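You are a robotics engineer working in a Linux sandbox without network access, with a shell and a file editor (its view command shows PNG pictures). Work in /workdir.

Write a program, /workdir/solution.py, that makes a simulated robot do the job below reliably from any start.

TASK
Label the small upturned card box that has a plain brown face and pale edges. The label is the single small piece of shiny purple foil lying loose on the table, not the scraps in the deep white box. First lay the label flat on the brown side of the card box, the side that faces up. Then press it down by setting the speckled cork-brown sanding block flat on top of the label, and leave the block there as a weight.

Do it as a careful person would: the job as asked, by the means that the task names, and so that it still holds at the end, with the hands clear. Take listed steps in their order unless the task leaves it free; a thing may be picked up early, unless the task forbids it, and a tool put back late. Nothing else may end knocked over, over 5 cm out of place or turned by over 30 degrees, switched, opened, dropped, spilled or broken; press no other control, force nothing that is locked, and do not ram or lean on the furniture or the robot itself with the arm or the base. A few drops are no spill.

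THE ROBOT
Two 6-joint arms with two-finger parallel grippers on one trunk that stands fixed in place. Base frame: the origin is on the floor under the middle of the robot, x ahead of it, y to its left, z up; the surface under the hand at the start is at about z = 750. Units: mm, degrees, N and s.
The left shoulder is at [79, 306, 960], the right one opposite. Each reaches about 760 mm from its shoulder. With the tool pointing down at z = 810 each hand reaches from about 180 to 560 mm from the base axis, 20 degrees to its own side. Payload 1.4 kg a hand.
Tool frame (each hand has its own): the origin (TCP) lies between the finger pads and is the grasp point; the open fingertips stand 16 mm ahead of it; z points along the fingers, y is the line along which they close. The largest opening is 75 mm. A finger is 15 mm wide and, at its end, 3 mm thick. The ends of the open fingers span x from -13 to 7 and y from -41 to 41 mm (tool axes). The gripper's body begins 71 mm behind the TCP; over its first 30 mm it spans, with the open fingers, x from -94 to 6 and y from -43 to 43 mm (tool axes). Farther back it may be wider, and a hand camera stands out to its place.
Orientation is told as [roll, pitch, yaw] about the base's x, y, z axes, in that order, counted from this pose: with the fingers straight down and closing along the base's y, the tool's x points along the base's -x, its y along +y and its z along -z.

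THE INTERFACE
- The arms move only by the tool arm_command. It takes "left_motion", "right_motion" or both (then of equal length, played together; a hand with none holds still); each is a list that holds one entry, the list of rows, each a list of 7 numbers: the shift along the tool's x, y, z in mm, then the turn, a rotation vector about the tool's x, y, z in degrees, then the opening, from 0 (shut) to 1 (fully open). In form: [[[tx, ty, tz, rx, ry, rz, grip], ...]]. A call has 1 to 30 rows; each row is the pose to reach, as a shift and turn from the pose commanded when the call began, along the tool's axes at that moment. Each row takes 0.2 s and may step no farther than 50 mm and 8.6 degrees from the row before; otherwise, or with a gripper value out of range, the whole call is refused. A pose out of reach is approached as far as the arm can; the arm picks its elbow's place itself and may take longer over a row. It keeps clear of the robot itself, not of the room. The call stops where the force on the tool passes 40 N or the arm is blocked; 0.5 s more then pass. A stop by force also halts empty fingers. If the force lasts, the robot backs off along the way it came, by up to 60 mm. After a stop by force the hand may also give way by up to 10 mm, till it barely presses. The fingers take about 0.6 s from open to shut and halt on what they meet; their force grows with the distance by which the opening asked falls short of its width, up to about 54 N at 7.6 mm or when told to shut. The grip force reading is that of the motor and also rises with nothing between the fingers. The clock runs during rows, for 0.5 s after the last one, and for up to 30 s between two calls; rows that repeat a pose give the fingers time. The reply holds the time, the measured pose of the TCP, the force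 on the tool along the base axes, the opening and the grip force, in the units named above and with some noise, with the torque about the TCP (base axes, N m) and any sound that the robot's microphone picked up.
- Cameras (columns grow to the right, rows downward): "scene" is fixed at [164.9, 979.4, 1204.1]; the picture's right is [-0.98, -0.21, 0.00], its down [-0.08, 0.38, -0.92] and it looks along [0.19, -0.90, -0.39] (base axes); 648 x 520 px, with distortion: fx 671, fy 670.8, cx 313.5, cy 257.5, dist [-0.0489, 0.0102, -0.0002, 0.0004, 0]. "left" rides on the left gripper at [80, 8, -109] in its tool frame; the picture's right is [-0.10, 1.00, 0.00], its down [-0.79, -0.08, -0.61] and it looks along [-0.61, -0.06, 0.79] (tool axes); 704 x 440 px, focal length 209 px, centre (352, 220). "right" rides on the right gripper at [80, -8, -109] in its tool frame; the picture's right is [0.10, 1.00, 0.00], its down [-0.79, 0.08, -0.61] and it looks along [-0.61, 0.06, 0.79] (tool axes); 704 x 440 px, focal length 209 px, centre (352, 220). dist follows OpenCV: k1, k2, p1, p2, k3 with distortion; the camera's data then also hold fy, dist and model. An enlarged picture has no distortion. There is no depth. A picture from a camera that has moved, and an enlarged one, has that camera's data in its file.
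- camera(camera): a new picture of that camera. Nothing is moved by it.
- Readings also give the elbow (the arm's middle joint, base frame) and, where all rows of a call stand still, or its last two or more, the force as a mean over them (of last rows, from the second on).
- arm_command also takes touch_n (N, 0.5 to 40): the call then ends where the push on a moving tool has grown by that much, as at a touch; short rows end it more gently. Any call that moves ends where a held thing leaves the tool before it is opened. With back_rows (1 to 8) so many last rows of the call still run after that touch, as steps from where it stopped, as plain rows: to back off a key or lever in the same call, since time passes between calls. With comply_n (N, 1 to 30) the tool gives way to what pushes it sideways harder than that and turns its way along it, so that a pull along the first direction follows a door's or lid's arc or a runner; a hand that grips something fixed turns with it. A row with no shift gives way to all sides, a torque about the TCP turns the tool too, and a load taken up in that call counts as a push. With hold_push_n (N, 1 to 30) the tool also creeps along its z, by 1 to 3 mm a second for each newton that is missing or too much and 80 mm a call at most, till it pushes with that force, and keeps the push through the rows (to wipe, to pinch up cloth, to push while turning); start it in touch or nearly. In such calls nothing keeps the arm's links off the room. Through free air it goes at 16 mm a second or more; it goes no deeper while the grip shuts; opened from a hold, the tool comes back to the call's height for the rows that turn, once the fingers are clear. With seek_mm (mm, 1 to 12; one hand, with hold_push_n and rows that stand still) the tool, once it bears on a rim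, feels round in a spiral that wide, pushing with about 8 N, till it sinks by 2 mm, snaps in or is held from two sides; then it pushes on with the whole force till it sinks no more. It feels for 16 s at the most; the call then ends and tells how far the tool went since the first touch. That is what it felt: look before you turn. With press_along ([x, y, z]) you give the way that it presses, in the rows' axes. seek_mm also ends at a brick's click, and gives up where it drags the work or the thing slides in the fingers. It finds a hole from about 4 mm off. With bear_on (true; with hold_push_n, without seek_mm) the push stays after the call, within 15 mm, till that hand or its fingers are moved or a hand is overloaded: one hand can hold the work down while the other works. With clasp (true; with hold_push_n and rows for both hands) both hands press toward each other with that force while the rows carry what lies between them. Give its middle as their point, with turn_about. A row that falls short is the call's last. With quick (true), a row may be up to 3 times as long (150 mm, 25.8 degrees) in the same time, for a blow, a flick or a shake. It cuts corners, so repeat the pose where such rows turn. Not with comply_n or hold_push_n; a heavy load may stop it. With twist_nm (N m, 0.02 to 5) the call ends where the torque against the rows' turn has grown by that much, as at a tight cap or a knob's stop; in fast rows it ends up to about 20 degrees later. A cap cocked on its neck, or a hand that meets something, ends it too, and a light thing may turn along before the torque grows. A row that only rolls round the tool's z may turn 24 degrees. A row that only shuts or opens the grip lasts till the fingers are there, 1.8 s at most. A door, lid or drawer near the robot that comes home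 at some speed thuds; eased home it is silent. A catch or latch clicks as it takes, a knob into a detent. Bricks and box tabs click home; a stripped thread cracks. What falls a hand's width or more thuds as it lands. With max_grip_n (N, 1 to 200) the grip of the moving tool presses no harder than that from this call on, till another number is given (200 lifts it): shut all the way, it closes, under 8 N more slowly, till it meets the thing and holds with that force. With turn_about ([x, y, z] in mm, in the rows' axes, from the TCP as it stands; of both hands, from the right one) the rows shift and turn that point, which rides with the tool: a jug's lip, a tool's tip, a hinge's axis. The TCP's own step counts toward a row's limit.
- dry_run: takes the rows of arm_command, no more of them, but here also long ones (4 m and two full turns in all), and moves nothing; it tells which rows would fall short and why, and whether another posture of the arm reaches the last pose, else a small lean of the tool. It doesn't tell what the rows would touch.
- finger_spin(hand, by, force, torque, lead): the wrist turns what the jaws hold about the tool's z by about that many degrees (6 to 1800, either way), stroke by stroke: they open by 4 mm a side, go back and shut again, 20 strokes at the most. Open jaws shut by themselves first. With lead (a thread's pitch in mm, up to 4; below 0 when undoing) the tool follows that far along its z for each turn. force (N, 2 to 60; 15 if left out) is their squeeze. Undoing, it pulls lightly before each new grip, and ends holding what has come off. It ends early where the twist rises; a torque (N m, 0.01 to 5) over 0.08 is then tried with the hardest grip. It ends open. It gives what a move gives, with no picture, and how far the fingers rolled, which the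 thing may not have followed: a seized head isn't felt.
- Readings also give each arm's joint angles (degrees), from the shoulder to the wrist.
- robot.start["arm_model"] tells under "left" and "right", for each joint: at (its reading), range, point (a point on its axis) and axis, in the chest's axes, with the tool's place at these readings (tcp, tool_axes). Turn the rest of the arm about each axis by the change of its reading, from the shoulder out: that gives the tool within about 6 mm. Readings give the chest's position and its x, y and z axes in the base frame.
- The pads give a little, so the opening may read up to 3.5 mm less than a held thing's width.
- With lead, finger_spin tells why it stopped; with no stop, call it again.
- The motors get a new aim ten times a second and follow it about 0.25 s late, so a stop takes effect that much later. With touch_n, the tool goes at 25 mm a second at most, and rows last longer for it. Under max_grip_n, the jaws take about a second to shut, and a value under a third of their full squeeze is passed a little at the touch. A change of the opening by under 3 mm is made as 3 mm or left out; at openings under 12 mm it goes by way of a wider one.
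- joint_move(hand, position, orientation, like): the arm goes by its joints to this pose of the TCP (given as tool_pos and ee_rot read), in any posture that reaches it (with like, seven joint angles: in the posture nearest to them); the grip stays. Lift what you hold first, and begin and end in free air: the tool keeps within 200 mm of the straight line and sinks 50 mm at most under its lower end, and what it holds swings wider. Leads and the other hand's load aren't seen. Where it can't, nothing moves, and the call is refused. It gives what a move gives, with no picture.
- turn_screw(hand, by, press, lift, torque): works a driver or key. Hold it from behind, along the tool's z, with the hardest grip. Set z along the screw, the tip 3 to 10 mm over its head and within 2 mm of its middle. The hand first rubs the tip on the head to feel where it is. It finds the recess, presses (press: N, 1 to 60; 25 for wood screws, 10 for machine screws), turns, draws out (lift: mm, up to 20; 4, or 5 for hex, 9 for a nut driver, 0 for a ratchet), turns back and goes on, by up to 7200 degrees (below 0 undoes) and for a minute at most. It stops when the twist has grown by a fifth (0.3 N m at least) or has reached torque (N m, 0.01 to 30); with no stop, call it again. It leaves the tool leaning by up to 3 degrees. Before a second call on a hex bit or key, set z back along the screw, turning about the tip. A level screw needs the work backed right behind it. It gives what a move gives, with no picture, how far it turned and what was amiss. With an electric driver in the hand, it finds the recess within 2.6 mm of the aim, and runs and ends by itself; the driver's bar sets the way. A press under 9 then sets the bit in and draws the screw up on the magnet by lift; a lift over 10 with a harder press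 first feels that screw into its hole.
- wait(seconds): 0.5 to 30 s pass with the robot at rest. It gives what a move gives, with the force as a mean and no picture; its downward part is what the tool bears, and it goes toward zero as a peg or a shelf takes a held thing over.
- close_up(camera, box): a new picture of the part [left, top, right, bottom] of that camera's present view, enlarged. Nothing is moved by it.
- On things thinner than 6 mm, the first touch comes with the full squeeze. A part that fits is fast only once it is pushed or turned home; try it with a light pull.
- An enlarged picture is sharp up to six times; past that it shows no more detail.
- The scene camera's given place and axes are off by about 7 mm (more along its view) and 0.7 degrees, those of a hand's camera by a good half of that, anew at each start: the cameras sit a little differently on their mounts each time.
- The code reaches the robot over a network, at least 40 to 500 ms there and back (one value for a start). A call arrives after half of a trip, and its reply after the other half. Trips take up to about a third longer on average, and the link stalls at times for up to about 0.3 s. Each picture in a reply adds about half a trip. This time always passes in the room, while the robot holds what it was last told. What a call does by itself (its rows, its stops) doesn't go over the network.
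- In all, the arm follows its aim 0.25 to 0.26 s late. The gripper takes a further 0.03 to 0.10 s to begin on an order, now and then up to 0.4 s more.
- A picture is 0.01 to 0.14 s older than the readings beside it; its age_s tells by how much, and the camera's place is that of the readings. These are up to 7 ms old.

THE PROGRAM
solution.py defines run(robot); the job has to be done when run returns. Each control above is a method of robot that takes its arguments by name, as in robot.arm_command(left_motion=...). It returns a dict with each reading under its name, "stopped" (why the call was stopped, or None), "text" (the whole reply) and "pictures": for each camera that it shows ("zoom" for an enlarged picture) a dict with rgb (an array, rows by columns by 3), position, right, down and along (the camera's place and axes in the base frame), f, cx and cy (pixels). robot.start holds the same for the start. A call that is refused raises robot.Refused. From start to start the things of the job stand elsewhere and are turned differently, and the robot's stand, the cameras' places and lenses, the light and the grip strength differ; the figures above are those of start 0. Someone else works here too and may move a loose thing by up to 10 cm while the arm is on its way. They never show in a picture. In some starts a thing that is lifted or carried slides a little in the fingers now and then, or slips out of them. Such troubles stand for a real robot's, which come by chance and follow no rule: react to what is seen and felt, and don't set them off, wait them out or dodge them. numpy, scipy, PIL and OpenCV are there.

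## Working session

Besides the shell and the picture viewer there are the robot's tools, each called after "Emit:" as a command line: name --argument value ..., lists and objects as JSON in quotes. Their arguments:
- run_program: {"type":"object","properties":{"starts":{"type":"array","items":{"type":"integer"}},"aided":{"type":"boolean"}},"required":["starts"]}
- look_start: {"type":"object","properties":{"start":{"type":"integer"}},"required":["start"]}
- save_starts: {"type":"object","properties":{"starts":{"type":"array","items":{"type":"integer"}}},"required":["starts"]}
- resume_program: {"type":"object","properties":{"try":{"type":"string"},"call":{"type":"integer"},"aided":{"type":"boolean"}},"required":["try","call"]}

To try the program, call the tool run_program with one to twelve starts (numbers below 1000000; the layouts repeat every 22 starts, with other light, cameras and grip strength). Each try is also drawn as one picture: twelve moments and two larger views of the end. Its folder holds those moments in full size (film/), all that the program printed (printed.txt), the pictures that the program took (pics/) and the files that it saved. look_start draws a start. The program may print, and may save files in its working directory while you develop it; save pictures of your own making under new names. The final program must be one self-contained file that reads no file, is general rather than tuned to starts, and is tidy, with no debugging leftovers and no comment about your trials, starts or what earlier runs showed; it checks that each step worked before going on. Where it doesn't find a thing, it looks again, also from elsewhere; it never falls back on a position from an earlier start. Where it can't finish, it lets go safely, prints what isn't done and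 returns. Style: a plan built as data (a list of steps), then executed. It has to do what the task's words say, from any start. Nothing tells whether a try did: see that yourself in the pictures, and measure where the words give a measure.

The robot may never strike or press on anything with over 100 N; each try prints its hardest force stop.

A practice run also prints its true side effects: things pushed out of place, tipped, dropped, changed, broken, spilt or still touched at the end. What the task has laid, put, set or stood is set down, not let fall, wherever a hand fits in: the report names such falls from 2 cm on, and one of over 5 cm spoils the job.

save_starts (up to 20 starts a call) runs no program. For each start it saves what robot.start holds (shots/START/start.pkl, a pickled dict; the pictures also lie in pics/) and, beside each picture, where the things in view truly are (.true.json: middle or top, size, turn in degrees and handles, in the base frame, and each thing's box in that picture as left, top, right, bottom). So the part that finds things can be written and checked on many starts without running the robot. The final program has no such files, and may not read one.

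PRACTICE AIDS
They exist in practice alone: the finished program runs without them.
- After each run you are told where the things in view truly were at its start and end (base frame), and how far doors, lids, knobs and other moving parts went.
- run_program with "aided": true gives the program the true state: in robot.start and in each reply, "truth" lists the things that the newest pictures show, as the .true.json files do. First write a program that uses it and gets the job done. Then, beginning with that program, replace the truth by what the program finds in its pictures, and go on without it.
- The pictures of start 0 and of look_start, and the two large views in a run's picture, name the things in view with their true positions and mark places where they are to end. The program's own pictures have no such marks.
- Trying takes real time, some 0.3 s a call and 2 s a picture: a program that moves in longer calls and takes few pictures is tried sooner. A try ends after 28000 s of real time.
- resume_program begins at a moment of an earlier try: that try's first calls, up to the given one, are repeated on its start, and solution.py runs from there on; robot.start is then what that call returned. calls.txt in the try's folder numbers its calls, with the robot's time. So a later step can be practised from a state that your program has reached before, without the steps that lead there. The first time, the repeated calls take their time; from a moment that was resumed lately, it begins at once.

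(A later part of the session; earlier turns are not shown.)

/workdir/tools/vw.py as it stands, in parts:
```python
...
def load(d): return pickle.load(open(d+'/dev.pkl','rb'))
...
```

```bash
cd /workdir && python3 - <<'E'
import pickle
D=pickle.load(open('runs/037_start45/dev.pkl','rb'))
for n in (116,117):
    o=D['log'][n]; print(n,o['stopped'],[k for k in o if 'reach' in k]); print(o['text'][:900]); print()
E
grep -n "=====" runs/037_start43/dev.txt | head -12; awk '/===== pick up the block/,0' runs/037_start43/dev.txt | head -24 | cut -c1-200
```

```text
116 None []
t: 192.3
left_tool_pos: [327.7, 156.2, 835.4]
left_ee_rot: [0.1, -2.1, -19.2]
left_ft_force: [-0.1, -2.7, 11.1]
left_moment: [0.08, -0.06, 0.05]
left_grip_width: 22.1
left_grasp_force: 0.0
left_joint angles: [27.3, 22.4, 0.0, 111.5, 44.0, 90.4, 8.2]
left_elbow: [167.0, 244.9, 1204.0]
right_tool_pos: [257.4, -330.3, 990.5]
right_ee_rot: [2.6, 2.3, 0.0]
right_ft_force: [0.2, -1.3, 1.0]
right_moment: [-0.02, 0.0, -0.03]
right_grip_width: 74.9
right_grasp_force: 0.0
right_joint angles: [-8.7, -3.9, 0.0, 106.5, 80.1, 87.8, -8.7]
right_elbow: [61.8, -300.1, 1223.0]
left joints allow a turn about the tool's z of: [130.0, -110.0]
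chest position: [-0.0, -0.2, 960.0]
chest axes: [[1.0, 0.0, 0.0001], [0.0, 1.0, 0.0001], [-0.0001, -0.0001, 1.0]]

117 None ['left hand out of reach, approached as far as the arm can']
t: 193.8
left_tool_pos: [326.9, 155.8, 837.1]
left_ee_rot: [-0.1, -1.9, -19.1]
left_ft_force: [-0.5, 0.1, 0.9]
left_mean force: [-0.66, -0.34, 0.97]
left_moment: [0.03, 0.04, 0.06]
left_grip_width: 28.3
left_grasp_force: 0.1
left_joint angles: [27.3, 22.3, 0.0, 111.3, 44.5, 90.2, 8.2]
left_elbow: [167.0, 244.9, 1204.0]
left hand out of reach, approached as far as the arm can: row 1 (row 1: the arm can't take that pose from this posture; short by 0.0 mm and 3.0 degrees)
right_tool_pos: [257.4, -330.3, 990.5]
right_ee_rot: [2.6, 2.3, 0.0]
right_ft_force: [1.0, 0.3, 1.2]
right_mean force: [0.23, 0.25, -0.09]
right_moment: [-0.04, -0.06, -0.01]
right_grip_width: 74.9
right_grasp_force: 0.1
right_joint angles: [-8.7, -3.9, 0.0, 106.5, 80.1, 87.8, -8.7]
right_elbow: [61.8, -300.1, 1223.0]
left joints allow a turn about the tool's z of: [130.0, -110.0]
chest position: [0.1, -0.1, 960.0]
chest a

3:  0   0.0 ===== find the card box
8:  4   9.2 ===== pick up the label
22: 15  31.8 ===== lay the label on the box
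40: 31  64.3 ===== smooth the label out
147:130 252.8 ===== pick up the block
163:144 280.4 ===== set the block on the label
165:145 280.4 ===== set the block on the label
167:146 280.4 ===== set the block on the label
169:147 280.4 ===== set the block on the label
171:148 280.4 ===== set the block on the label
173:149 280.4 ===== set the block on the label
175:150 280.4 ===== set the block on the label
130 252.8 ===== pick up the block
131 260.6 l move [ 448.6   38.3  864. ] y-38 p0 v36 err [ 3.4 -1.9  0.6] dy0.2 F [-12.    8.1  -1.6] w74.6 
132 260.6 l LOOK  sand[ -7.5 -16.3  -4. ]  | b [-0.4  2.4 -0.3] sd [ 0.5  0.5  1.1] tw-3.6 m [ 2.8 -5.  -4.5] 19 
133 263.4 l move [ 432.4    5.7  864. ] y-19 p0 v36 err [ 19.9 -15.1  -0.7] dy0.1 F [-8.3  7.6 -3.3] w74.6 
134 265.4 l move [434.7  -4.  794. ] y-19 p0 v22 err [ 3.7 -0.9  3. ] dy0.1 F [ 1.4 -1.7  1.4] w74.6 
135 266.7 l move [434.7  -4.  794. ] y-19 p0 v10 err [ 2.5 -0.9  3.5] dy0.1 F [ 3.  -1.8  0.9] w74.6 
136 268.1 l move [434.7  -4.  794. ] y-19 p0 v10 err [-1.9  1.1 -3.8] dy-0.0 F [ 4. -3.  0.] w74.6 
137 268.1 l LOOK  sand[ -3.1 -16.4  -3.7]  | b [-0.4  2.4  0.5] sd [ 0.6  0.5  0.9] tw-3.6 m [ 2.8 -5.  -4.6] 20 
138 270.1 l move [439.1  -4.1 794. ] y-19 p0 v22 err [ 1.6 -1.4  3.2] dy-0.2 F [-11.1   9.3   0. ] w74.6 
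139 270.1 l LOOK  sand[ -2.  -13.7  -3.5]  | b [-0.3  2.4  1.7] sd [ 0.6  0.6  0.9] tw-3.6 m [ 2.9 -5.  -4.5] 21 
140 274.0 l move [440.2  -1.4 760. ] y-19 p0 v5 err [-0.4 -1.3 -0.2] dy-0.0 F [ 0.   0.   1.5] w74.6 
141 275.9 l grip 50.0 w 61.4 F 0.8 [439.1  -0.9 756.1] foil[429, 422, 822] L56/48 W48/47 y179 z[0, 0, 1, 5] o0.77 sand[446.0, 10.0, 765.0] y165.0 ft[750.0, 780.0]
142 278.0 l move [439.1  -0.9 776.1] y-18 p0 v5 err [-1.9 -0.2 -4.3] dy0.0 F [ 0.6 -0.1 -2.4] w61.4 sand[445.0, 11.0, 779.0] y165.0 ft[764.0, 794.0]
143 280.4 l move [ 434.7    8.5  870.1] y-19 p0 v22 err [ 28.4 -21.8  -0.3] dy0.0 F [-10.9   8.4  -4.7] w61.4 sand[460.0, 3.0, 865.0] y165.0 ft[844.0, 887.0]
144 280.4 l LOOK   | b [-0.3  2.4  1.7] sd [ 0.6  0.6  0.9] tw-3.6 m [ 2.9 -5.  -4.5] 21 hold [ 5.8  0. ] 8.7
144 280.4 #### pick foil[429, 422, 822] L56/48 W48/47 y179 z[0, 0, 1, 5] o0.77 
144 280.4 ===== set the block on the label
144 280.4 ####!!!!! set the block on the label Refused('row 1 steps farther than a row can; nothing moved') foil[429, 422, 822] L56/48 W48/47 y179 z[0, 0, 1, 5] o0.77
145 280.4 ===== set the block on the label
145 280.4 ####!!!!! set the block on the label Refused('row 1 steps farther than a row can; nothing moved') foil[429, 422, 822] L56/48 W48/47 y179 z[0, 0, 1, 5] o0.77
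146 280.4 ===== set the block on the label
146 280.4 ####!!!!! set the block on the label Refused('row 1 steps farther than a row can; nothing moved') foil[429, 422, 822] L56/48 W48/47 y179 z[0, 0, 1, 5] o0.77
147 280.4 ===== set the block on the label
147 280.4 ####!!!!! set the block on the label Refused('row 1 steps farther than a row can; nothing moved') foil[429, 422, 822] L56/48 W48/47 y179 z[0, 0, 1, 5] o0.77
```

```bash
cd /workdir; ls; wc -l src/*; cat src/a_head.py src/b_arm.py
```

```text
__pycache__
pics
runs
shots
solution.py
src
src_v1
start0
tools
view
  130 src/a_head.py
  278 src/b_arm.py
  329 src/c_vision.py
  439 src/d_job.py
 1176 total
"""Label the upturned card box with the purple foil and weigh the label down with the sanding block.

The left hand does the job. The right hand only brings a thing nearer if the left cannot reach it.
Lengths are in mm and angles in degrees, in the base frame unless said otherwise.
"""
from collections import namedtuple

import cv2
import numpy as np
from scipy.spatial.transform import Rotation

Thing = namedtuple("Thing", "name length width height")
Place = namedtuple("Place", "xy yaw z")  # middle, direction of the long side, height of what it lies on
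Hold = namedtuple("Hold", "offset turn below")  # a thing's place as seen from the fingertips that hold it

BOX = Thing("card box", 120.0, 92.0, 69.0)
BLOCK = Thing("sanding block", 110.0, 62.0, 30.0)
LABEL = Thing("label", 68.0, 48.0, 6.0)
PALE_EDGE = 2.0  # width of the rim round the box's brown face

TABLE_Z = 750.0
BOX_TOP = TABLE_Z + BOX.height
TRAVEL_Z = BOX_TOP + 45.0
WORK_AREA = np.array([[130.0, -420.0], [670.0, 660.0]])

OPEN, SHUT = 75.0, 0.4  # openings; with the foil between them the fingers stay wider than SHUT
TIP_AHEAD = 16.0  # from the TCP to the ends of the fingers


class Setback(Exception):
    """A step did not have the effect that it should have had."""


# ---------------------------------------------------------------- geometry

def rotation(vector):
    return Rotation.from_rotvec(vector, degrees=True).as_matrix()


def rotation_vector(matrix):
    return Rotation.from_matrix(matrix).as_rotvec(degrees=True)


def spin(angle):
    return rotation([0.0, 0.0, angle])


def pointing_down(yaw, pitch=0.0):
    """Tool axes. The camera looks along `yaw`; a pitch swings the fingers that way, about their closing line."""
    return spin(yaw) @ rotation([0.0, -pitch, 0.0]) @ np.diag([-1.0, 1.0, -1.0])


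def axes_of(picture):
    return Rotation.from_matrix(np.column_stack([picture[key] for key in ("right", "down", "along")])).as_matrix()


def direction(angle):
    return np.array([np.cos(np.radians(angle)), np.sin(np.radians(angle))])


def bearing(vector):
    return np.degrees(np.arctan2(vector[1], vector[0]))


def wrap(angle, period=360.0):
    return (angle + period / 2) % period - period / 2


def distance(a, b):
    return float(np.linalg.norm(np.subtract(a, b)))


def rectangle(place, length, width, height=0.0):
    """Corners of a level rectangle that lies `height` above a place."""
    along, across = direction(place.yaw) * length / 2, direction(place.yaw + 90) * width / 2
    return np.array([[*(place.xy + i * along + j * across), place.z + height]
                     for i, j in ((1, 1), (-1, 1), (-1, -1), (1, -1))])


def cuboid(thing, place):
    return np.vstack([rectangle(place, thing.length, thing.width, h) for h in (thing.height, 0.0)])


def offset_in(place, xy):
    """Points as seen from a place: along and across its long side."""
    return (np.asarray(xy) - place.xy) @ spin(place.yaw)[:2, :2]


def moved(place, offset, turn=0.0):
    """The place that lies at this offset from another, in the other's own axes."""
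    return Place(place.xy + spin(place.yaw)[:2, :2] @ offset, place.yaw + turn, place.z)


def carried(place, before, after):
    """Where a thing is once the rectangle on which it lies has gone from one place to another."""
    after = Place(after.xy, before.yaw + wrap(after.yaw - before.yaw, 180), place.z)
    return moved(after, offset_in(before, place.xy), place.yaw - before.yaw)


def held_place(hand, hold):
    return moved(hand, hold.offset, hold.turn)._replace(z=hand.z - hold.below)


def hand_place(place, hold, near_yaw):
    """Where the fingertips are when they hold a thing at this place; of the two yaws, the nearer one."""
    yaw = near_yaw + wrap(place.yaw - hold.turn - near_yaw, 180)
    return moved(Place(place.xy, yaw, place.z + hold.below), np.negative(hold.offset))


def above(place, height=0.0):
    return np.array([*place.xy, place.z + height])


def hull(points):
    return points[cv2.convexHull(points.astype(np.float32), returnPoints=False)[:, 0]]


def beyond(polygon, points):
    """Signed distance of each point from each side of a convex polygon, positive outside."""
    sides = np.roll(polygon, -1, axis=0) - polygon
    normals = sides[:, ::-1] * [1, -1] / np.linalg.norm(sides, axis=1)[:, None]
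    normals *= np.sign(((polygon - polygon.mean(axis=0)) * normals).sum(axis=1))[:, None]
    return points @ normals.T - (polygon * normals).sum(axis=1)


def gap(one, other):
    """Room between two convex polygons; negative where they overlap."""
    return max(beyond(one, other).min(axis=0).max(), beyond(other, one).min(axis=0).max())


# ---------------------------------------------------------------- arms

class Linkage:
    """Forward and inverse kinematics of one arm, up to the point between its fingertips."""

    MARGIN = np.array([3.0, 3.0, 18.0, 2.0, 3.0, 4.0])  # kept from each joint's ends

    def __init__(self, model, chest):
        self.used = [i for i, (low, high) in enumerate(model["range"]) if high > low]
        self.home = np.array(model["at"])[self.used]
        self.range = np.array(model["range"])[self.used]
        self.points = np.array(model["point"])[self.used] + chest
        axes = np.array(model["axis"])[self.used]
        self.axes = axes / np.linalg.norm(axes, axis=1)[:, None]
        self.tool = Rotation.from_matrix(np.transpose(model["tool_axes"])).as_matrix()
        self.tip = np.array(model["tcp"]) + chest + TIP_AHEAD * self.tool[:, 2]
        self.foot = self.points[0, :2]

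    def _chain(self, joints):
        turn, shift, axes, points = np.eye(3), np.zeros(3), [], []
        for axis, point, own in zip(self.axes, self.points, rotation(self.axes * (joints - self.home)[:, None])):
            axes.append(turn @ axis)
            points.append(turn @ point + shift)
            turn, shift = turn @ own, shift + turn @ (point - own @ point)
        return turn @ self.tip + shift, turn @ self.tool, np.array(axes), np.array(points)

    def pose(self, joints):
        return self._chain(joints)[:2]

    def heading(self, joints):
        """Bearing of the upright plane in which the arm bends."""
        return joints[0] * self.axes[0, 2]

    def solve(self, position, axes, seed):
        """Joint angles for a pose, or None if the arm has none."""
        joints = np.array(seed, float)
        for _ in range(40):
            at, facing, joint_axes, points = self._chain(joints)
            error = np.r_[position - at, rotation_vector(axes @ facing.T)]
            if np.abs(error).max() < 1e-3:
                return wrap(joints)
            jacobian = np.vstack([np.radians(np.cross(joint_axes, at - points)).T, joint_axes.T])
            step = np.linalg.lstsq(jacobian, error, rcond=None)[0]
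            joints += step * min(1.0, 25.0 / np.abs(step).max())
        return None

    def allows(self, joints):
        return joints is not None and bool(
            (joints > self.range[:, 0] + self.MARGIN).all() and (joints < self.range[:, 1] - self.MARGIN).all())


class Calibration:
    """How a hand and its camera truly lie against the readings, learnt from the hand's own pictures."""

    DRIFT = np.diag([0.3, 0.3, 1.2]) ** 2  # change of the bias from one picture to the next

    def __init__(self, picture, position, axes):
        self.bias = np.zeros(3)  # lean about the arm's heading, lean across it, height
        self.spread = np.diag([3.0, 3.5, 5.0]) ** 2
        self.twist, self.twist_spread = 0.0, 4.0 ** 2  # turn about the vertical
        self.sightings = {}
        self.nominal_mount = axes.T @ (picture["position"] - position)
        self.mount_shifts = []
        self.camera_axes = axes.T @ axes_of(picture)

    @property
    def mount(self):
        return self.nominal_mount + (np.median(self.mount_shifts, axis=0) if self.mount_shifts else 0.0)

    def error(self, heading, bias=None):
        """Shift, and turn about the fingertips, that lead from a read pose to the true one."""
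        bias = self.bias if bias is None else bias
        return np.array([0.0, 0.0, bias[2]]), spin(self.twist) @ rotation(spin(heading) @ [bias[0], bias[1], 0.0])

    def learn_height(self, read_z, true_z):
        gain = self.spread[:, 2] / (self.spread[2, 2] + self.DRIFT[2, 2])
        self.bias = self.bias + gain * (true_z - read_z - self.bias[2])
        self.spread = self.spread - np.outer(gain, self.spread[2])
        self.bias[2] = true_z - read_z

    def learn_twist(self, thing, hand_xy, place):
        """A thing that stays put must seem to move against the hand; any angle between the two is the twist."""
        seen = spin(-self.twist)[:2, :2] @ (place.xy - hand_xy)
        now = hand_xy, seen, place.yaw - self.twist
        before = self.sightings.setdefault(thing, now)
        moved, seemed = hand_xy - before[0], before[1] - seen
        span = np.linalg.norm(moved)
        if span < 50 and abs(np.linalg.norm(seemed) - span) < 8:
            return
        self.sightings[thing] = now
        if abs(np.linalg.norm(seemed) - span) < 5 + 0.04 * span and abs(wrap(now[2] - before[2], 180)) < 3:
            noise = np.degrees(4.0 / span) ** 2 + 1.0
            surprise = wrap(bearing(moved) - bearing(seemed) - self.twist)
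            if surprise ** 2 < 9 * (self.twist_spread + noise):
                gain = self.twist_spread / (self.twist_spread + noise)
                self.twist += gain * surprise
                self.twist_spread *= 1 - gain


class Arm:
    """One arm with its fingers pointing down. Its poses are the calibrated ones of the point between the tips."""

    FAST, CARRY, SLOW, CREEP = 36.0, 22.0, 10.0, 5.0  # largest step of a row
    NEAREST = 205.0  # least x of the fingertips
    FRICTION = np.array([0.2, 0.7, 0.42, 0.32, 0.15, 0.32])  # how far a joint trails its aim
    SAG = np.array([0.0, -0.1, 0.1, -0.1, 0.0, -0.05])

    def __init__(self, robot, side):
        self.robot, self.side = robot, side
        self.linkage = Linkage(robot.start["arm_model"][side], np.array(robot.start["chest position"]))
        self._take(robot.start)
        self.aim = self.joints.copy()
        self.opening, self.pitch = OPEN, 0.0
        self.load, self.hold = None, None
        self.white = None
        self.calibration = Calibration(robot.start["pictures"][side], *self.linkage.pose(self.joints))

    def _read(self, position, axes, coarse):
        fine = self.linkage.solve(position, axes, coarse)
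        self.joints = coarse if fine is None else fine

    def _take(self, reply):
        axes = Rotation.from_euler("xyz", reply[f"{self.side}_ee_rot"], degrees=True).as_matrix() @ pointing_down(0)
        self._read(reply[f"{self.side}_tool_pos"] + TIP_AHEAD * axes[:, 2], axes,
                   np.array(reply[f"{self.side}_joint angles"])[self.linkage.used])
        self.width = reply[f"{self.side}_grip_width"]

    def pose(self, joints=None, bias=None):
        joints = self.joints if joints is None else joints
        position, axes = self.linkage.pose(joints)
        shift, turn = self.calibration.error(self.linkage.heading(joints), bias)
        return position + shift, turn @ axes

    @property
    def position(self):
        return self.pose()[0]

    @property
    def yaw(self):
        position, axes = self.pose()
        return self._unwound(position, bearing(axes[:, 1]) - 90)

    @property
    def place(self):
        return Place(self.position[:2], self.yaw, self.position[2])

    @property
    def travel_z(self):
        """Height at which the hand and its load pass over the box and what lies on it."""
        return TRAVEL_Z + (0.0 if self.load is None else self.hold.below)

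    def heading(self, position):
        return bearing(position[:2] - self.linkage.foot)

    def _unwound(self, position, yaw):
        """The yaw as the wrist reaches it, counted on from the arm's heading."""
        return self.heading(position) + wrap(yaw - self.heading(position))

    def _solve(self, position, axes, seed):
        for _ in range(2):
            if seed is not None:
                shift, turn = self.calibration.error(self.linkage.heading(seed))
                seed = self.linkage.solve(position - shift, turn.T @ axes, seed)
        return seed

    def reaches(self, position, yaw, pitch=None):
        """Whether the arm has this pose, with the hand and its camera clear of the robot's own stand."""
        ahead, aside = direction(yaw)
        if position[0] < self.NEAREST + 25 * abs(aside) + 70 * max(0.0, -ahead):
            return False
        axes = pointing_down(yaw, self.pitch if pitch is None else pitch)
        return self.linkage.allows(self._solve(np.array(position, float), axes, self.linkage.home))

    def within_reach(self, position, yaw):
        """The position, drawn toward the middle of the arm's range as far as it has to be."""
        inward = np.r_[direction(bearing(self.linkage.foot + [300.0, 0.0] - position[:2])), 0.0]
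        for back in np.arange(0.0, 300.0, 10.0):
            if self.reaches(position + back * inward, yaw):
                return position + back * inward
        raise Setback(f"the {self.side} arm cannot get near {np.round(position)}")

    def _play(self, aims, openings):
        """Send joint aims as rows of tool poses."""
        for first in range(0, len(aims), 30):
            position, axes = self.linkage.pose(self.aim)
            rows = []
            for aim, opening in zip(aims[first:first + 30], openings[first:first + 30]):
                to, facing = self.linkage.pose(aim)
                shift = to - position - TIP_AHEAD * (facing - axes)[:, 2]
                rows.append(np.r_[axes.T @ shift, rotation_vector(axes.T @ facing), opening / OPEN].tolist())
            reply = self.robot.arm_command(**{f"{self.side}_motion": [rows]})
            self._take(reply)
            self.aim, self.opening = aim, opening
            trouble = reply["stopped"] or next((key for key in reply if "out of reach" in key), None)
            if trouble:
                self.aim = self.joints.copy()
                raise Setback(f"the {self.side} arm was stopped: {trouble}")

    def move(self, position, yaw=None, pace=FAST):
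        """Go in a straight line, leading each joint by as much as its friction makes it trail."""
        goal, (start, axes), start_yaw = np.array(position, float), self.pose(), self.yaw
        turn = 0.0 if yaw is None else self._unwound(goal, yaw) - start_yaw
        lean = rotation_vector(axes @ pointing_down(start_yaw, self.pitch).T)
        swing = abs(turn) + np.linalg.norm(lean)
        count = int(np.ceil(1.5 * max(distance(start, goal) / pace, swing / min(6.5, pace / 4), 1.0)))
        lead = np.clip(self.aim - self.joints - self.SAG, -1.6 * self.FRICTION, 1.6 * self.FRICTION)
        joints, anchor, aims = self.joints, self.joints, []
        for share in np.linspace(0, 1, count + 1)[1:]:
            share = share * share * (3 - 2 * share)
            facing = rotation((1 - share) * lean) @ pointing_down(start_yaw + share * turn, self.pitch)
            joints = self._solve(start + share * (goal - start), facing, joints)
            if joints is None:
                raise Setback(f"the {self.side} arm cannot reach {np.round(goal)}")
            way = np.sign(joints - anchor) * (np.abs(joints - anchor) > 0.06)
            lead = np.where(way != 0, way * np.maximum(self.FRICTION, way * lead * (count < 5)), lead)
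            anchor = np.where(way != 0, joints, anchor)
            aims.append(joints + self.SAG + lead)
        self._play(aims + aims[-1:], [self.opening] * (count + 1))

    def rise(self):
        here = self.place
        if here.z < self.travel_z - 6:
            self.move(self.within_reach([*here.xy, self.travel_z], here.yaw), pace=self.CARRY)

    def travel(self, position, yaw, upright=False):
        """Rise, then go as near as the arm can to a position at the height of travel or over it."""
        self.rise()
        if upright and self.load is None:
            self.pitch = 0.0
        goal = self.within_reach([*position[:2], max(position[2], self.travel_z)], yaw)
        self.move(goal, yaw, self.FAST if self.load is None else self.CARRY)

    def settle(self, position, yaw, pace=SLOW):
        """Move, then correct if the readings are well off."""
        self.move(position, yaw, pace)
        for _ in range(2):
            if distance(self.position, position) > 4:
                self.move(position, yaw, self.SLOW)

    def touch_lightly(self, hand, search=14.0, step=1.5):
        """Sink at a place in small steps until the tips no longer keep up, which has to be near its height."""
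        self.move(above(hand, search), hand.yaw, self.CREEP)
        lead, lags = self.aim - self.joints, [0.0]
        position, axes = self.pose()
        for depth in np.arange(step, 2 * search, step):
            joints = self._solve(position - [0.0, 0.0, depth], axes, self.joints)
            self._play([joints + lead], [self.opening])
            lags.append(self.position[2] - (position[2] - depth))
            if lags[-1] - min(lags[-3:]) > (1.2 if depth < search - 4 else 0.75) * step:
                return
        raise Setback(f"the {self.side} hand did not touch down at the height of {hand.z:.0f}")

    def bear_down(self, hand, press, search=12.0):
        """Sink at a place until the tips stay `press` mm above their aim, which makes about as many newtons."""
        for depth in np.arange(press, press + search, 2.5):
            self.move(above(hand, -depth), hand.yaw, self.CREEP)
            if self.position[2] > hand.z + search:
                break
            if self.position[2] - (hand.z - depth) > press:
                return
        raise Setback(f"the {self.side} hand did not come to bear at the height of {hand.z:.0f}")

    def grip(self, *openings):
        """Take the fingers through these openings, one after the other."""
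        self._play([self.aim] * (len(openings) + 1), [*openings, openings[-1]])

    def let_go(self, *openings):
        self.load, self.hold = None, None
        self.grip(*openings)

    def look(self):
        """A picture of the hand's camera, whose place also tells where the arm has come to rest."""
        picture = self.robot.camera(camera=self.side)["pictures"][self.side]
        axes = axes_of(picture) @ self.calibration.camera_axes.T
        self._read(picture["position"] - axes @ self.calibration.nominal_mount, axes, self.joints)
        return View(self, picture)
```

```bash
cd /workdir; cat src/d_job.py
```

```text
# ---------------------------------------------------------------- handling

LIGHT, FIRM = 5.0, 10.0  # pushes, in N; under a firm one both fingertips bear even if the hand leans a little
PINCHES = [(5.0, 28.0), (7.0, 27.0), (11.0, 28.0), (14.0, 31.0), (14.0, 36.0)]  # push and spread, gentlest first


def pinch_label(job, arm, hand):
    """Press both fingertips on the foil and draw them together, so that they hold it by a low ridge."""
    press, spread = PINCHES[min(job.missed_pinches, len(PINCHES) - 1)]
    spread = max(16.0, spread - max(0.0, 0.9 * LABEL.length - job.sheet.length))  # less if it has a ridge already
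    arm.grip(spread)
    arm.bear_down(hand, press)
    arm.calibration.learn_height(arm.linkage.pose(arm.joints)[0][2], hand.z)
    arm.grip(*np.linspace(spread, 0.0, 7)[1:])
    job.label_smoothed = False
    job.missed_pinches = job.missed_pinches + 1 if arm.width < SHUT else 0
    if job.missed_pinches:
        arm.grip(spread)
        raise Setback("the fingertips slid over the label")


def spread_label(arm, hand):
    """Press the ridge down and part the fingertips on it, so that they draw the foil flat again."""
    arm.bear_down(hand, LIGHT)
    arm.let_go(6.0, 12.0)
    arm.bear_down(hand, FIRM)
    arm.grip(18.0, 24.0, 30.0, 36.0)


def clasp_block(job, arm, hand):
    arm.move(above(hand), hand.yaw, arm.CREEP)
    if arm.position[2] > hand.z + 6:
        raise Setback("the fingers met something beside the sanding block")
    arm.grip(BLOCK.width + 6, BLOCK.width, BLOCK.width - 12)


def release_block(arm, hand):
    """Let go at the first light touch: a push on the block would squeeze the foil out from under it."""
    arm.touch_lightly(hand)
    arm.let_go(OPEN)


Grasp = namedtuple("Grasp", "hold hover half_width take release measure")

GRASPS = {
    LABEL: Grasp(Hold((0.0, 0.0), 90.0, 1.0), 20.0, 52.0, pinch_label, spread_label, label_hold),
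    BLOCK: Grasp(Hold((4.0, 0.0), 0.0, 10.0), 34.0, 74.0, clasp_block, release_block, block_hold),
}
Way = namedtuple("Way", "cost yaw pitch")

PITCHES = np.arange(0.0, 25.0, 3.0)
EASY_PITCH = 12.0
HAND_MIDDLE, HAND_LENGTH = 37.0, 105.0  # the hand at the height of the box, ahead of tips that are on the table
PARKING = {"left": (260.0, 340.0, 975.0), "right": (260.0, -330.0, 975.0)}
VANTAGE_POINTS = {"left": [(330.0, 230.0), (310.0, 420.0), (300.0, 60.0), (410.0, 300.0), (230.0, 250.0)],
                  "right": [(320.0, -80.0), (330.0, -240.0), (230.0, -120.0)]}
VANTAGE_Z = 950.0
MOST_SHIFT = 140.0  # a sighting farther from a thing's known place counts only once it has been missed there
FLAT = 0.86  # openness from which the label needs no more smoothing


class Job:
    """The two arms, what is known of the three things, and the moves that the steps are made of."""

    def __init__(self, robot):
        self.left, self.right = Arm(robot, "left"), Arm(robot, "right")
        self.places = {}
        self.origins = []  # places from which things were taken
        self.views = []
        self.parked = set()
        self.sheet = None  # the label as it was last seen lying
        self.label_smoothed, self.missed_pinches = False, 0
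        for arm in (self.right, self.left):
            self.note(View(arm, robot.start["pictures"][arm.side]))

    # looking

    def note(self, view):
        """Take in what a picture shows; tell the places of the things in it that are not held."""
        arm, seen, known = view.arm, {}, self.places.get
        if arm.load is not None:
            self.check_load(view)
            view.hide(arm.load, held_place(arm.place, arm.hold))
        held = (self.left.load, self.right.load)
        stacked = BLOCK not in held and known(BOX) and find_block_on(view, known(BOX), known(BLOCK))
        if stacked:
            view.hide(BLOCK, stacked)
        seen[BOX] = find_solid(view, BOX, known(BOX))
        if BLOCK not in held:
            seen[BLOCK] = stacked or find_solid(view, BLOCK, known(BLOCK))
        sheet = LABEL not in held and find_label(view, seen[BOX] or known(BOX), known(LABEL))
        if sheet:
            seen[LABEL], self.sheet = sheet.place, sheet
        elif stacked and self.is_on_box(LABEL):
            seen[LABEL] = foil_beside(view, stacked)
        seen = {thing: place for thing, place in seen.items()
                if place and distance(place.xy, known(thing, place).xy) < MOST_SHIFT}
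        for thing in filter(self.is_on_box, (LABEL, BLOCK)):
            self.places[thing] = carried(known(thing), known(BOX), seen.get(BOX, known(BOX)))
        self.places.update(seen)
        self.views = [*self.views[-3:], view]
        return seen

    def check_load(self, view):
        arm, thing = view.arm, view.arm.load
        hold = GRASPS[thing].measure(view)
        if hold is None:
            self.places[thing] = held_place(arm.place, arm.hold)._replace(z=TABLE_Z)  # the first place to look
            arm.let_go(OPEN)
            raise Setback(f"the {thing.name} is not in the hand")
        arm.hold = hold

    def look(self, arm):
        return self.note(arm.look())

    def use(self, arm):
        """Get the other hand out of the way."""
        self.park(self.right if arm is self.left else self.left)
        self.parked.discard(arm)
        return arm

    def park(self, arm):
        if arm not in self.parked:
            x, y, z = PARKING[arm.side]
            arm.travel([*arm.position[:2], z], arm.yaw)
            arm.travel([x, y, z], 0.0, upright=True)
            self.parked.add(arm)

    def locate(self, thing):
        """The thing's last known place; if there is none, both hands search the table."""
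        for arm in (self.left, self.right):
            for xy in VANTAGE_POINTS[arm.side]:
                if thing in self.places:
                    break
                self.use(arm).travel([*xy, VANTAGE_Z], arm.heading(np.array(xy)), upright=True)
                self.look(arm)
        if thing not in self.places:
            raise Setback(f"the {thing.name} is nowhere to be seen")
        return self.places[thing]

    def viewpoints(self, arm, thing, yaw):
        """Where to hold the hand to see a thing, best first. A block in the hand hides what is right below it."""
        place = self.locate(thing)
        offsets = [(25.0, -110.0), (25.0, 110.0), (110.0, 0.0)] if arm.load is BLOCK else [(25.0, 0.0), (70.0, 0.0)]
        yaws = [arm.heading(place.xy)] if yaw is None else [yaw, arm.heading(place.xy)]
        z = max(TRAVEL_Z, place.z + thing.height + 70)
        points = [moved(Place(place.xy, yaw, z), offset) for yaw in yaws for offset in offsets]
        return [point for point in points if arm.reaches(above(point), point.yaw)] or points

    def inspect(self, arm, thing, yaw=None):
        """Measure a thing's place from near by. If it is not there, search for it and try again."""
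        for _ in range(3):
            place = self.locate(thing)
            for point in self.viewpoints(arm, thing, yaw)[:2]:
                self.use(arm).travel(above(point), point.yaw, upright=True)
                seen = self.look(arm).get(thing)
                if seen:
                    break
            if seen is None:
                del self.places[thing]
            elif distance(seen.xy, place.xy) < 45:
                return seen
        raise Setback(f"the {thing.name} is not where it seemed to be")

    # reaching

    def way_to(self, arm, thing, place, hold, pitches=PITCHES):
        """The yaw and pitch that suit the hand best for a thing at a place, or None if it cannot get there."""
        grasp, heading, box, ways = GRASPS[thing], arm.heading(place.xy), self.places.get(BOX), []
        first = hand_place(place, hold, heading).yaw
        for yaw in (first, first + 180):
            hand = hand_place(place, hold, yaw)
            body = rectangle(moved(hand, (HAND_MIDDLE, 0.0)), HAND_LENGTH, 2 * grasp.half_width)
            if box and place.z < BOX_TOP and gap(body[:, :2], rectangle(box, BOX.length, BOX.width)[:, :2]) < 0:
                continue
            for pitch in pitches:
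                if all(arm.reaches(above(hand, height), yaw, pitch) for height in (grasp.hover, -10.0)):
                    ways.append(Way(pitch + abs(wrap(yaw - heading + 15)) / 100, yaw, pitch))
                    break
        return min(ways, default=None)

    def way_to_pick(self, arm, thing):
        """The block stays level only if the hand keeps its pitch, so that has to do for the way to the label too."""
        hold = GRASPS[thing].hold
        onward = thing is BLOCK and arm is self.left and self.is_on_box(LABEL) \
            and self.way_to(arm, thing, self.places[LABEL], hold)
        return self.way_to(arm, thing, self.places[thing], hold, PITCHES[PITCHES >= (onward.pitch if onward else 0)])

    def yaw_to_put(self, arm, place):
        """How to turn the hand for a place. If it cannot get there with its present hold, it gives that hold up."""
        thing = arm.load
        way = self.way_to(arm, thing, place, arm.hold, [arm.pitch, *(PITCHES if thing is LABEL else ())])
        if way is None:
            self.put_aside(arm, [arm])
            raise Setback(f"the {arm.side} hand cannot bring the {thing.name} to {np.round(place.xy)}")
        arm.pitch = way.pitch
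        return way.yaw

    def hover_over(self, arm, thing):
        """Bring the open hand to rest just over a thing, by sight; tell where the thing lies."""
        grasp, place = GRASPS[thing], self.inspect(arm, thing)
        way = self.way_to_pick(arm, thing)
        if way is None:
            raise Setback(f"the {arm.side} hand cannot get at the {thing.name}")
        hand = hand_place(place, grasp.hold, way.yaw)
        arm.pitch = way.pitch
        arm.travel(above(hand, grasp.hover), hand.yaw)
        for _ in range(4):
            arm.settle(above(hand, grasp.hover), hand.yaw, arm.CARRY)
            seen = self.look(arm).get(thing)
            if seen is None or distance(seen.xy, place.xy) > 25 or abs(wrap(seen.yaw - place.yaw, 180)) > 20:
                raise Setback(f"the {thing.name} has gone from under the hand")
            hand = hand_place(seen, grasp.hold, hand.yaw)
            if distance(hand.xy, arm.position[:2]) < 4.5 and abs(wrap(hand.yaw - arm.yaw)) < 4:
                return seen
        raise Setback(f"the hand does not come to rest over the {thing.name}")

    def pick(self, arm, thing):
        """Take a thing from where it lies, lift it and see that it is held."""
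        grasp, place = GRASPS[thing], self.hover_over(arm, thing)
        grasp.take(self, arm, hand_place(place, grasp.hold, arm.yaw))
        arm.load, arm.hold = thing, grasp.hold._replace(below=arm.position[2] - place.z)
        self.origins.append(self.places.pop(thing))
        arm.move(above(arm.place, 20.0), pace=arm.CREEP)
        arm.rise()
        self.look(arm)

    def put(self, arm, place, yaw):
        """Lower the held thing until it rests at a place, let go and lift the hand away."""
        thing, hand, before = arm.load, hand_place(place, arm.hold, yaw), dict(self.places)
        if distance(arm.position[:2], hand.xy) > 60:
            arm.travel(above(hand), hand.yaw)
        arm.settle(above(hand, 30.0), hand.yaw)
        for other, seen in self.look(arm).items():
            if other is BOX and place.z == BOX_TOP and distance(seen.xy, before[BOX].xy) > 12:
                raise Setback("the card box has been moved")
        GRASPS[thing].release(arm, hand_place(place, arm.hold, yaw))
        self.places[thing] = place
        self.withdraw(arm, thing)

    def stroke_label(self, arm, edge):
        """Press the fingertips on the label and slide it to the middle of the box; at an edge (1, -1), part them."""
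        label = self.hover_over(arm, LABEL)
        hand = moved(hand_place(label, GRASPS[LABEL].hold, arm.yaw), (edge * (self.sheet.width / 2 - 11), 0.0))
        spread = np.clip(self.sheet.length - 28, 14.0, 34.0)
        arm.grip(spread)
        arm.bear_down(hand, LIGHT)
        arm.bear_down(hand._replace(xy=hand.xy + self.places[BOX].xy - label.xy), FIRM)
        if edge:
            arm.grip(*np.linspace(spread + 6, spread + 24, 4))
        self.places[LABEL] = label._replace(xy=self.places[BOX].xy)
        self.withdraw(arm, LABEL)
        self.inspect(arm, LABEL, hand.yaw)

    def withdraw(self, arm, thing):
        arm.move(above(arm.place, thing.height + 8), pace=arm.CREEP)
        arm.rise()
        arm.grip(OPEN)

    def free_place(self, arm, reachers):
        """A place for the held thing on bare cloth, well on the table, that these arms reach."""
        thing, cell = arm.load, 5.0
        grid = table_grid(cell)
        bare = np.any([view.sample(view.cloth & ~view.hidden, grid, TABLE_Z) > 0.5 for view in self.views], axis=0)
        room = cell * cv2.distanceTransform(grown(shrunk(grown(bare, 1), 2), 1).astype(np.uint8), cv2.DIST_L2, 5)
        known = np.array([place.xy for place in (*self.origins, *self.places.values())])
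        on_table = (grid[..., 0] > known[:, 0].min()) & (grid[..., 1] > known[:, 1].min()) \
            & (grid[..., 1] < known[:, 1].max() + 1)
        far = np.max([np.linalg.norm(grid - other.linkage.foot, axis=-1) for other in reachers], axis=0)
        merit = np.where(on_table & (room > thing.length / 2 + 10),
                         np.minimum(room, 90.0) - 0.5 * np.maximum(far - 440, 0), -np.inf)
        for _ in range(12):
            index = np.unravel_index(merit.argmax(), merit.shape)
            if merit[index] == -np.inf:
                break
            yaw = np.mean([other.heading(grid[index]) for other in reachers])
            place = Place(grid[index], yaw + arm.hold.turn, TABLE_Z)
            if self.way_to(arm, thing, place, arm.hold, [arm.pitch]) and all(
                    self.way_to(other, thing, place, GRASPS[thing].hold, [0.0, EASY_PITCH])
                    for other in reachers if other is not arm):
                return place
            merit[np.linalg.norm(grid - grid[index], axis=-1) < 20] = -np.inf
        raise Setback(f"there is no free place on the table for the {thing.name}")

    def put_aside(self, arm, reachers):
        """Set what a hand holds on the table."""
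        if arm.load is not None:
            self.use(arm).rise()
            self.look(arm)
            place = self.free_place(arm, reachers)
            self.put(arm, place, self.yaw_to_put(arm, place))

    def regain(self, arm):
        """After a setback: lift the hand and see what it still holds."""
        if arm.load is not None:
            self.check_load(arm.look())
        arm.rise()
        if arm.load is None and arm.opening < OPEN:
            arm.grip(OPEN)

    # what has been achieved

    def is_on_box(self, thing):
        return BOX in self.places and thing in self.places and self.places[thing].z == BOX_TOP

    def box_is_free(self):
        return BOX in self.places and not self.is_on_box(BLOCK)

    def is_at_hand(self, thing):
        """Whether both hands are free and the left one is well placed to take the thing."""
        if thing not in self.places or self.left.load or self.right.load:
            return False
        left, right = (self.way_to_pick(arm, thing) for arm in (self.left, self.right))
        return bool(left) and left.pitch <= max(EASY_PITCH, right.pitch if right else np.inf)

    def label_is_laid(self):
        return self.is_on_box(LABEL) and self.label_smoothed and lies_on(self.places[BOX], self.places[LABEL].xy, 26.0)

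    def block_is_set(self):
        """Whether the block stands well within the box's rim and covers the label."""
        if not (self.label_is_laid() and self.is_on_box(BLOCK)):
            return False
        box, block, label = (self.places[thing] for thing in (BOX, BLOCK, LABEL))
        return lies_on(box, block.xy, 20.0) and bool((np.abs(offset_in(block, label.xy)) < [20.0, 12.0]).all())


# ---------------------------------------------------------------- the steps

def find_box(job):
    job.inspect(job.left, BOX)


def free_box(job):
    """A block that has come to stand amiss on the box is lifted off again."""
    if job.is_on_box(BLOCK):
        job.pick(job.left, BLOCK)


def bring_near(job, thing):
    """If a thing lies too far off for the left hand, the right one sets it down between the two."""
    job.put_aside(job.left, [job.left])
    if job.right.load is None:
        xy = job.locate(thing).xy
        job.inspect(min(job.left, job.right, key=lambda arm: distance(arm.linkage.foot, xy)), thing)
        if job.is_at_hand(thing):
            return
        job.pick(job.right, thing)
    job.put_aside(job.right, [job.left, job.right])
    job.inspect(job.right, thing)


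def pick_up(job, thing):
    job.pick(job.left, thing)


def lay_label(job):
    arm = job.left
    yaw = job.yaw_to_put(arm, job.locate(BOX)._replace(z=BOX_TOP))
    box = job.inspect(arm, BOX, yaw)
    job.put(arm, box._replace(z=BOX_TOP), yaw)
    job.inspect(arm, LABEL, yaw)


def smooth_label(job):
    """Draw out what is left of the ridge at either edge of the label, and leave it in the middle of the box."""
    job.put_aside(job.left, [job.left])
    for edge in (1, -1) * 3:
        if job.sheet.openness < FLAT:
            job.stroke_label(job.left, edge)
    if distance(job.places[LABEL].xy, job.places[BOX].xy) > 14:
        job.stroke_label(job.left, 0)
    job.label_smoothed = True


def weigh_down(job):
    arm = job.left
    yaw = job.yaw_to_put(arm, job.places[LABEL])
    label = job.inspect(arm, LABEL, yaw)
    if not job.label_is_laid():
        raise Setback("the label no longer lies in the middle of the box")
    job.put(arm, label, yaw)
    job.inspect(arm, BLOCK, yaw)


def clear_hands(job):
    job.park(job.left)
    job.park(job.right)


Step = namedtuple("Step", "name action arguments achieved")

PLAN = [
    Step("find the card box", find_box, (), lambda job: BOX in job.places),
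    Step("have its brown face free", free_box, (), Job.box_is_free),
    Step("bring the label within reach", bring_near, (LABEL,),
         lambda job: job.box_is_free() and job.is_at_hand(LABEL)),
    Step("pick up the label", pick_up, (LABEL,), lambda job: job.left.load is LABEL),
    Step("lay the label on the box", lay_label, (), lambda job: job.box_is_free() and job.is_on_box(LABEL)),
    Step("smooth the label out", smooth_label, (), lambda job: job.box_is_free() and job.label_is_laid()),
    Step("bring the block within reach", bring_near, (BLOCK,),
         lambda job: job.box_is_free() and job.label_is_laid() and job.is_at_hand(BLOCK)),
    Step("pick up the block", pick_up, (BLOCK,), lambda job: job.label_is_laid() and job.left.load is BLOCK),
    Step("set the block on the label", weigh_down, (), Job.block_is_set),
    Step("take the hands clear", clear_hands, (), lambda job: job.block_is_set() and len(job.parked) == 2),
]
MOST_SETBACKS = 12


def succeeds(robot, name, action, *arguments):
    try:
        action(*arguments)
        return True
    except (Setback, robot.Refused) as trouble:
        print(f"{name}: {trouble}")
        return False


def carry_out(step, job):
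    step.action(job, *step.arguments)
    if not step.achieved(job):
        raise Setback("the check afterwards failed")


def run(robot):
    job, index, setbacks = Job(robot), 0, 0
    arms = (job.left, job.right)
    while index < len(PLAN) and setbacks <= MOST_SETBACKS:
        if not succeeds(robot, PLAN[index].name, carry_out, PLAN[index], job):
            setbacks += 1
            for arm in arms:
                succeeds(robot, "recover", job.regain, arm)
        index = max((i + 1 for i, step in enumerate(PLAN) if step.achieved(job)), default=0)
    if index == len(PLAN):
        print("Done: the label lies on the box, under the sanding block.")
        return
    for arm in arms:
        succeeds(robot, "put down what is held", job.put_aside, arm, [arm])
        succeeds(robot, "take the hand clear", job.park, arm)
    print("Not done:", "; ".join(step.name for step in PLAN[index:]))
```

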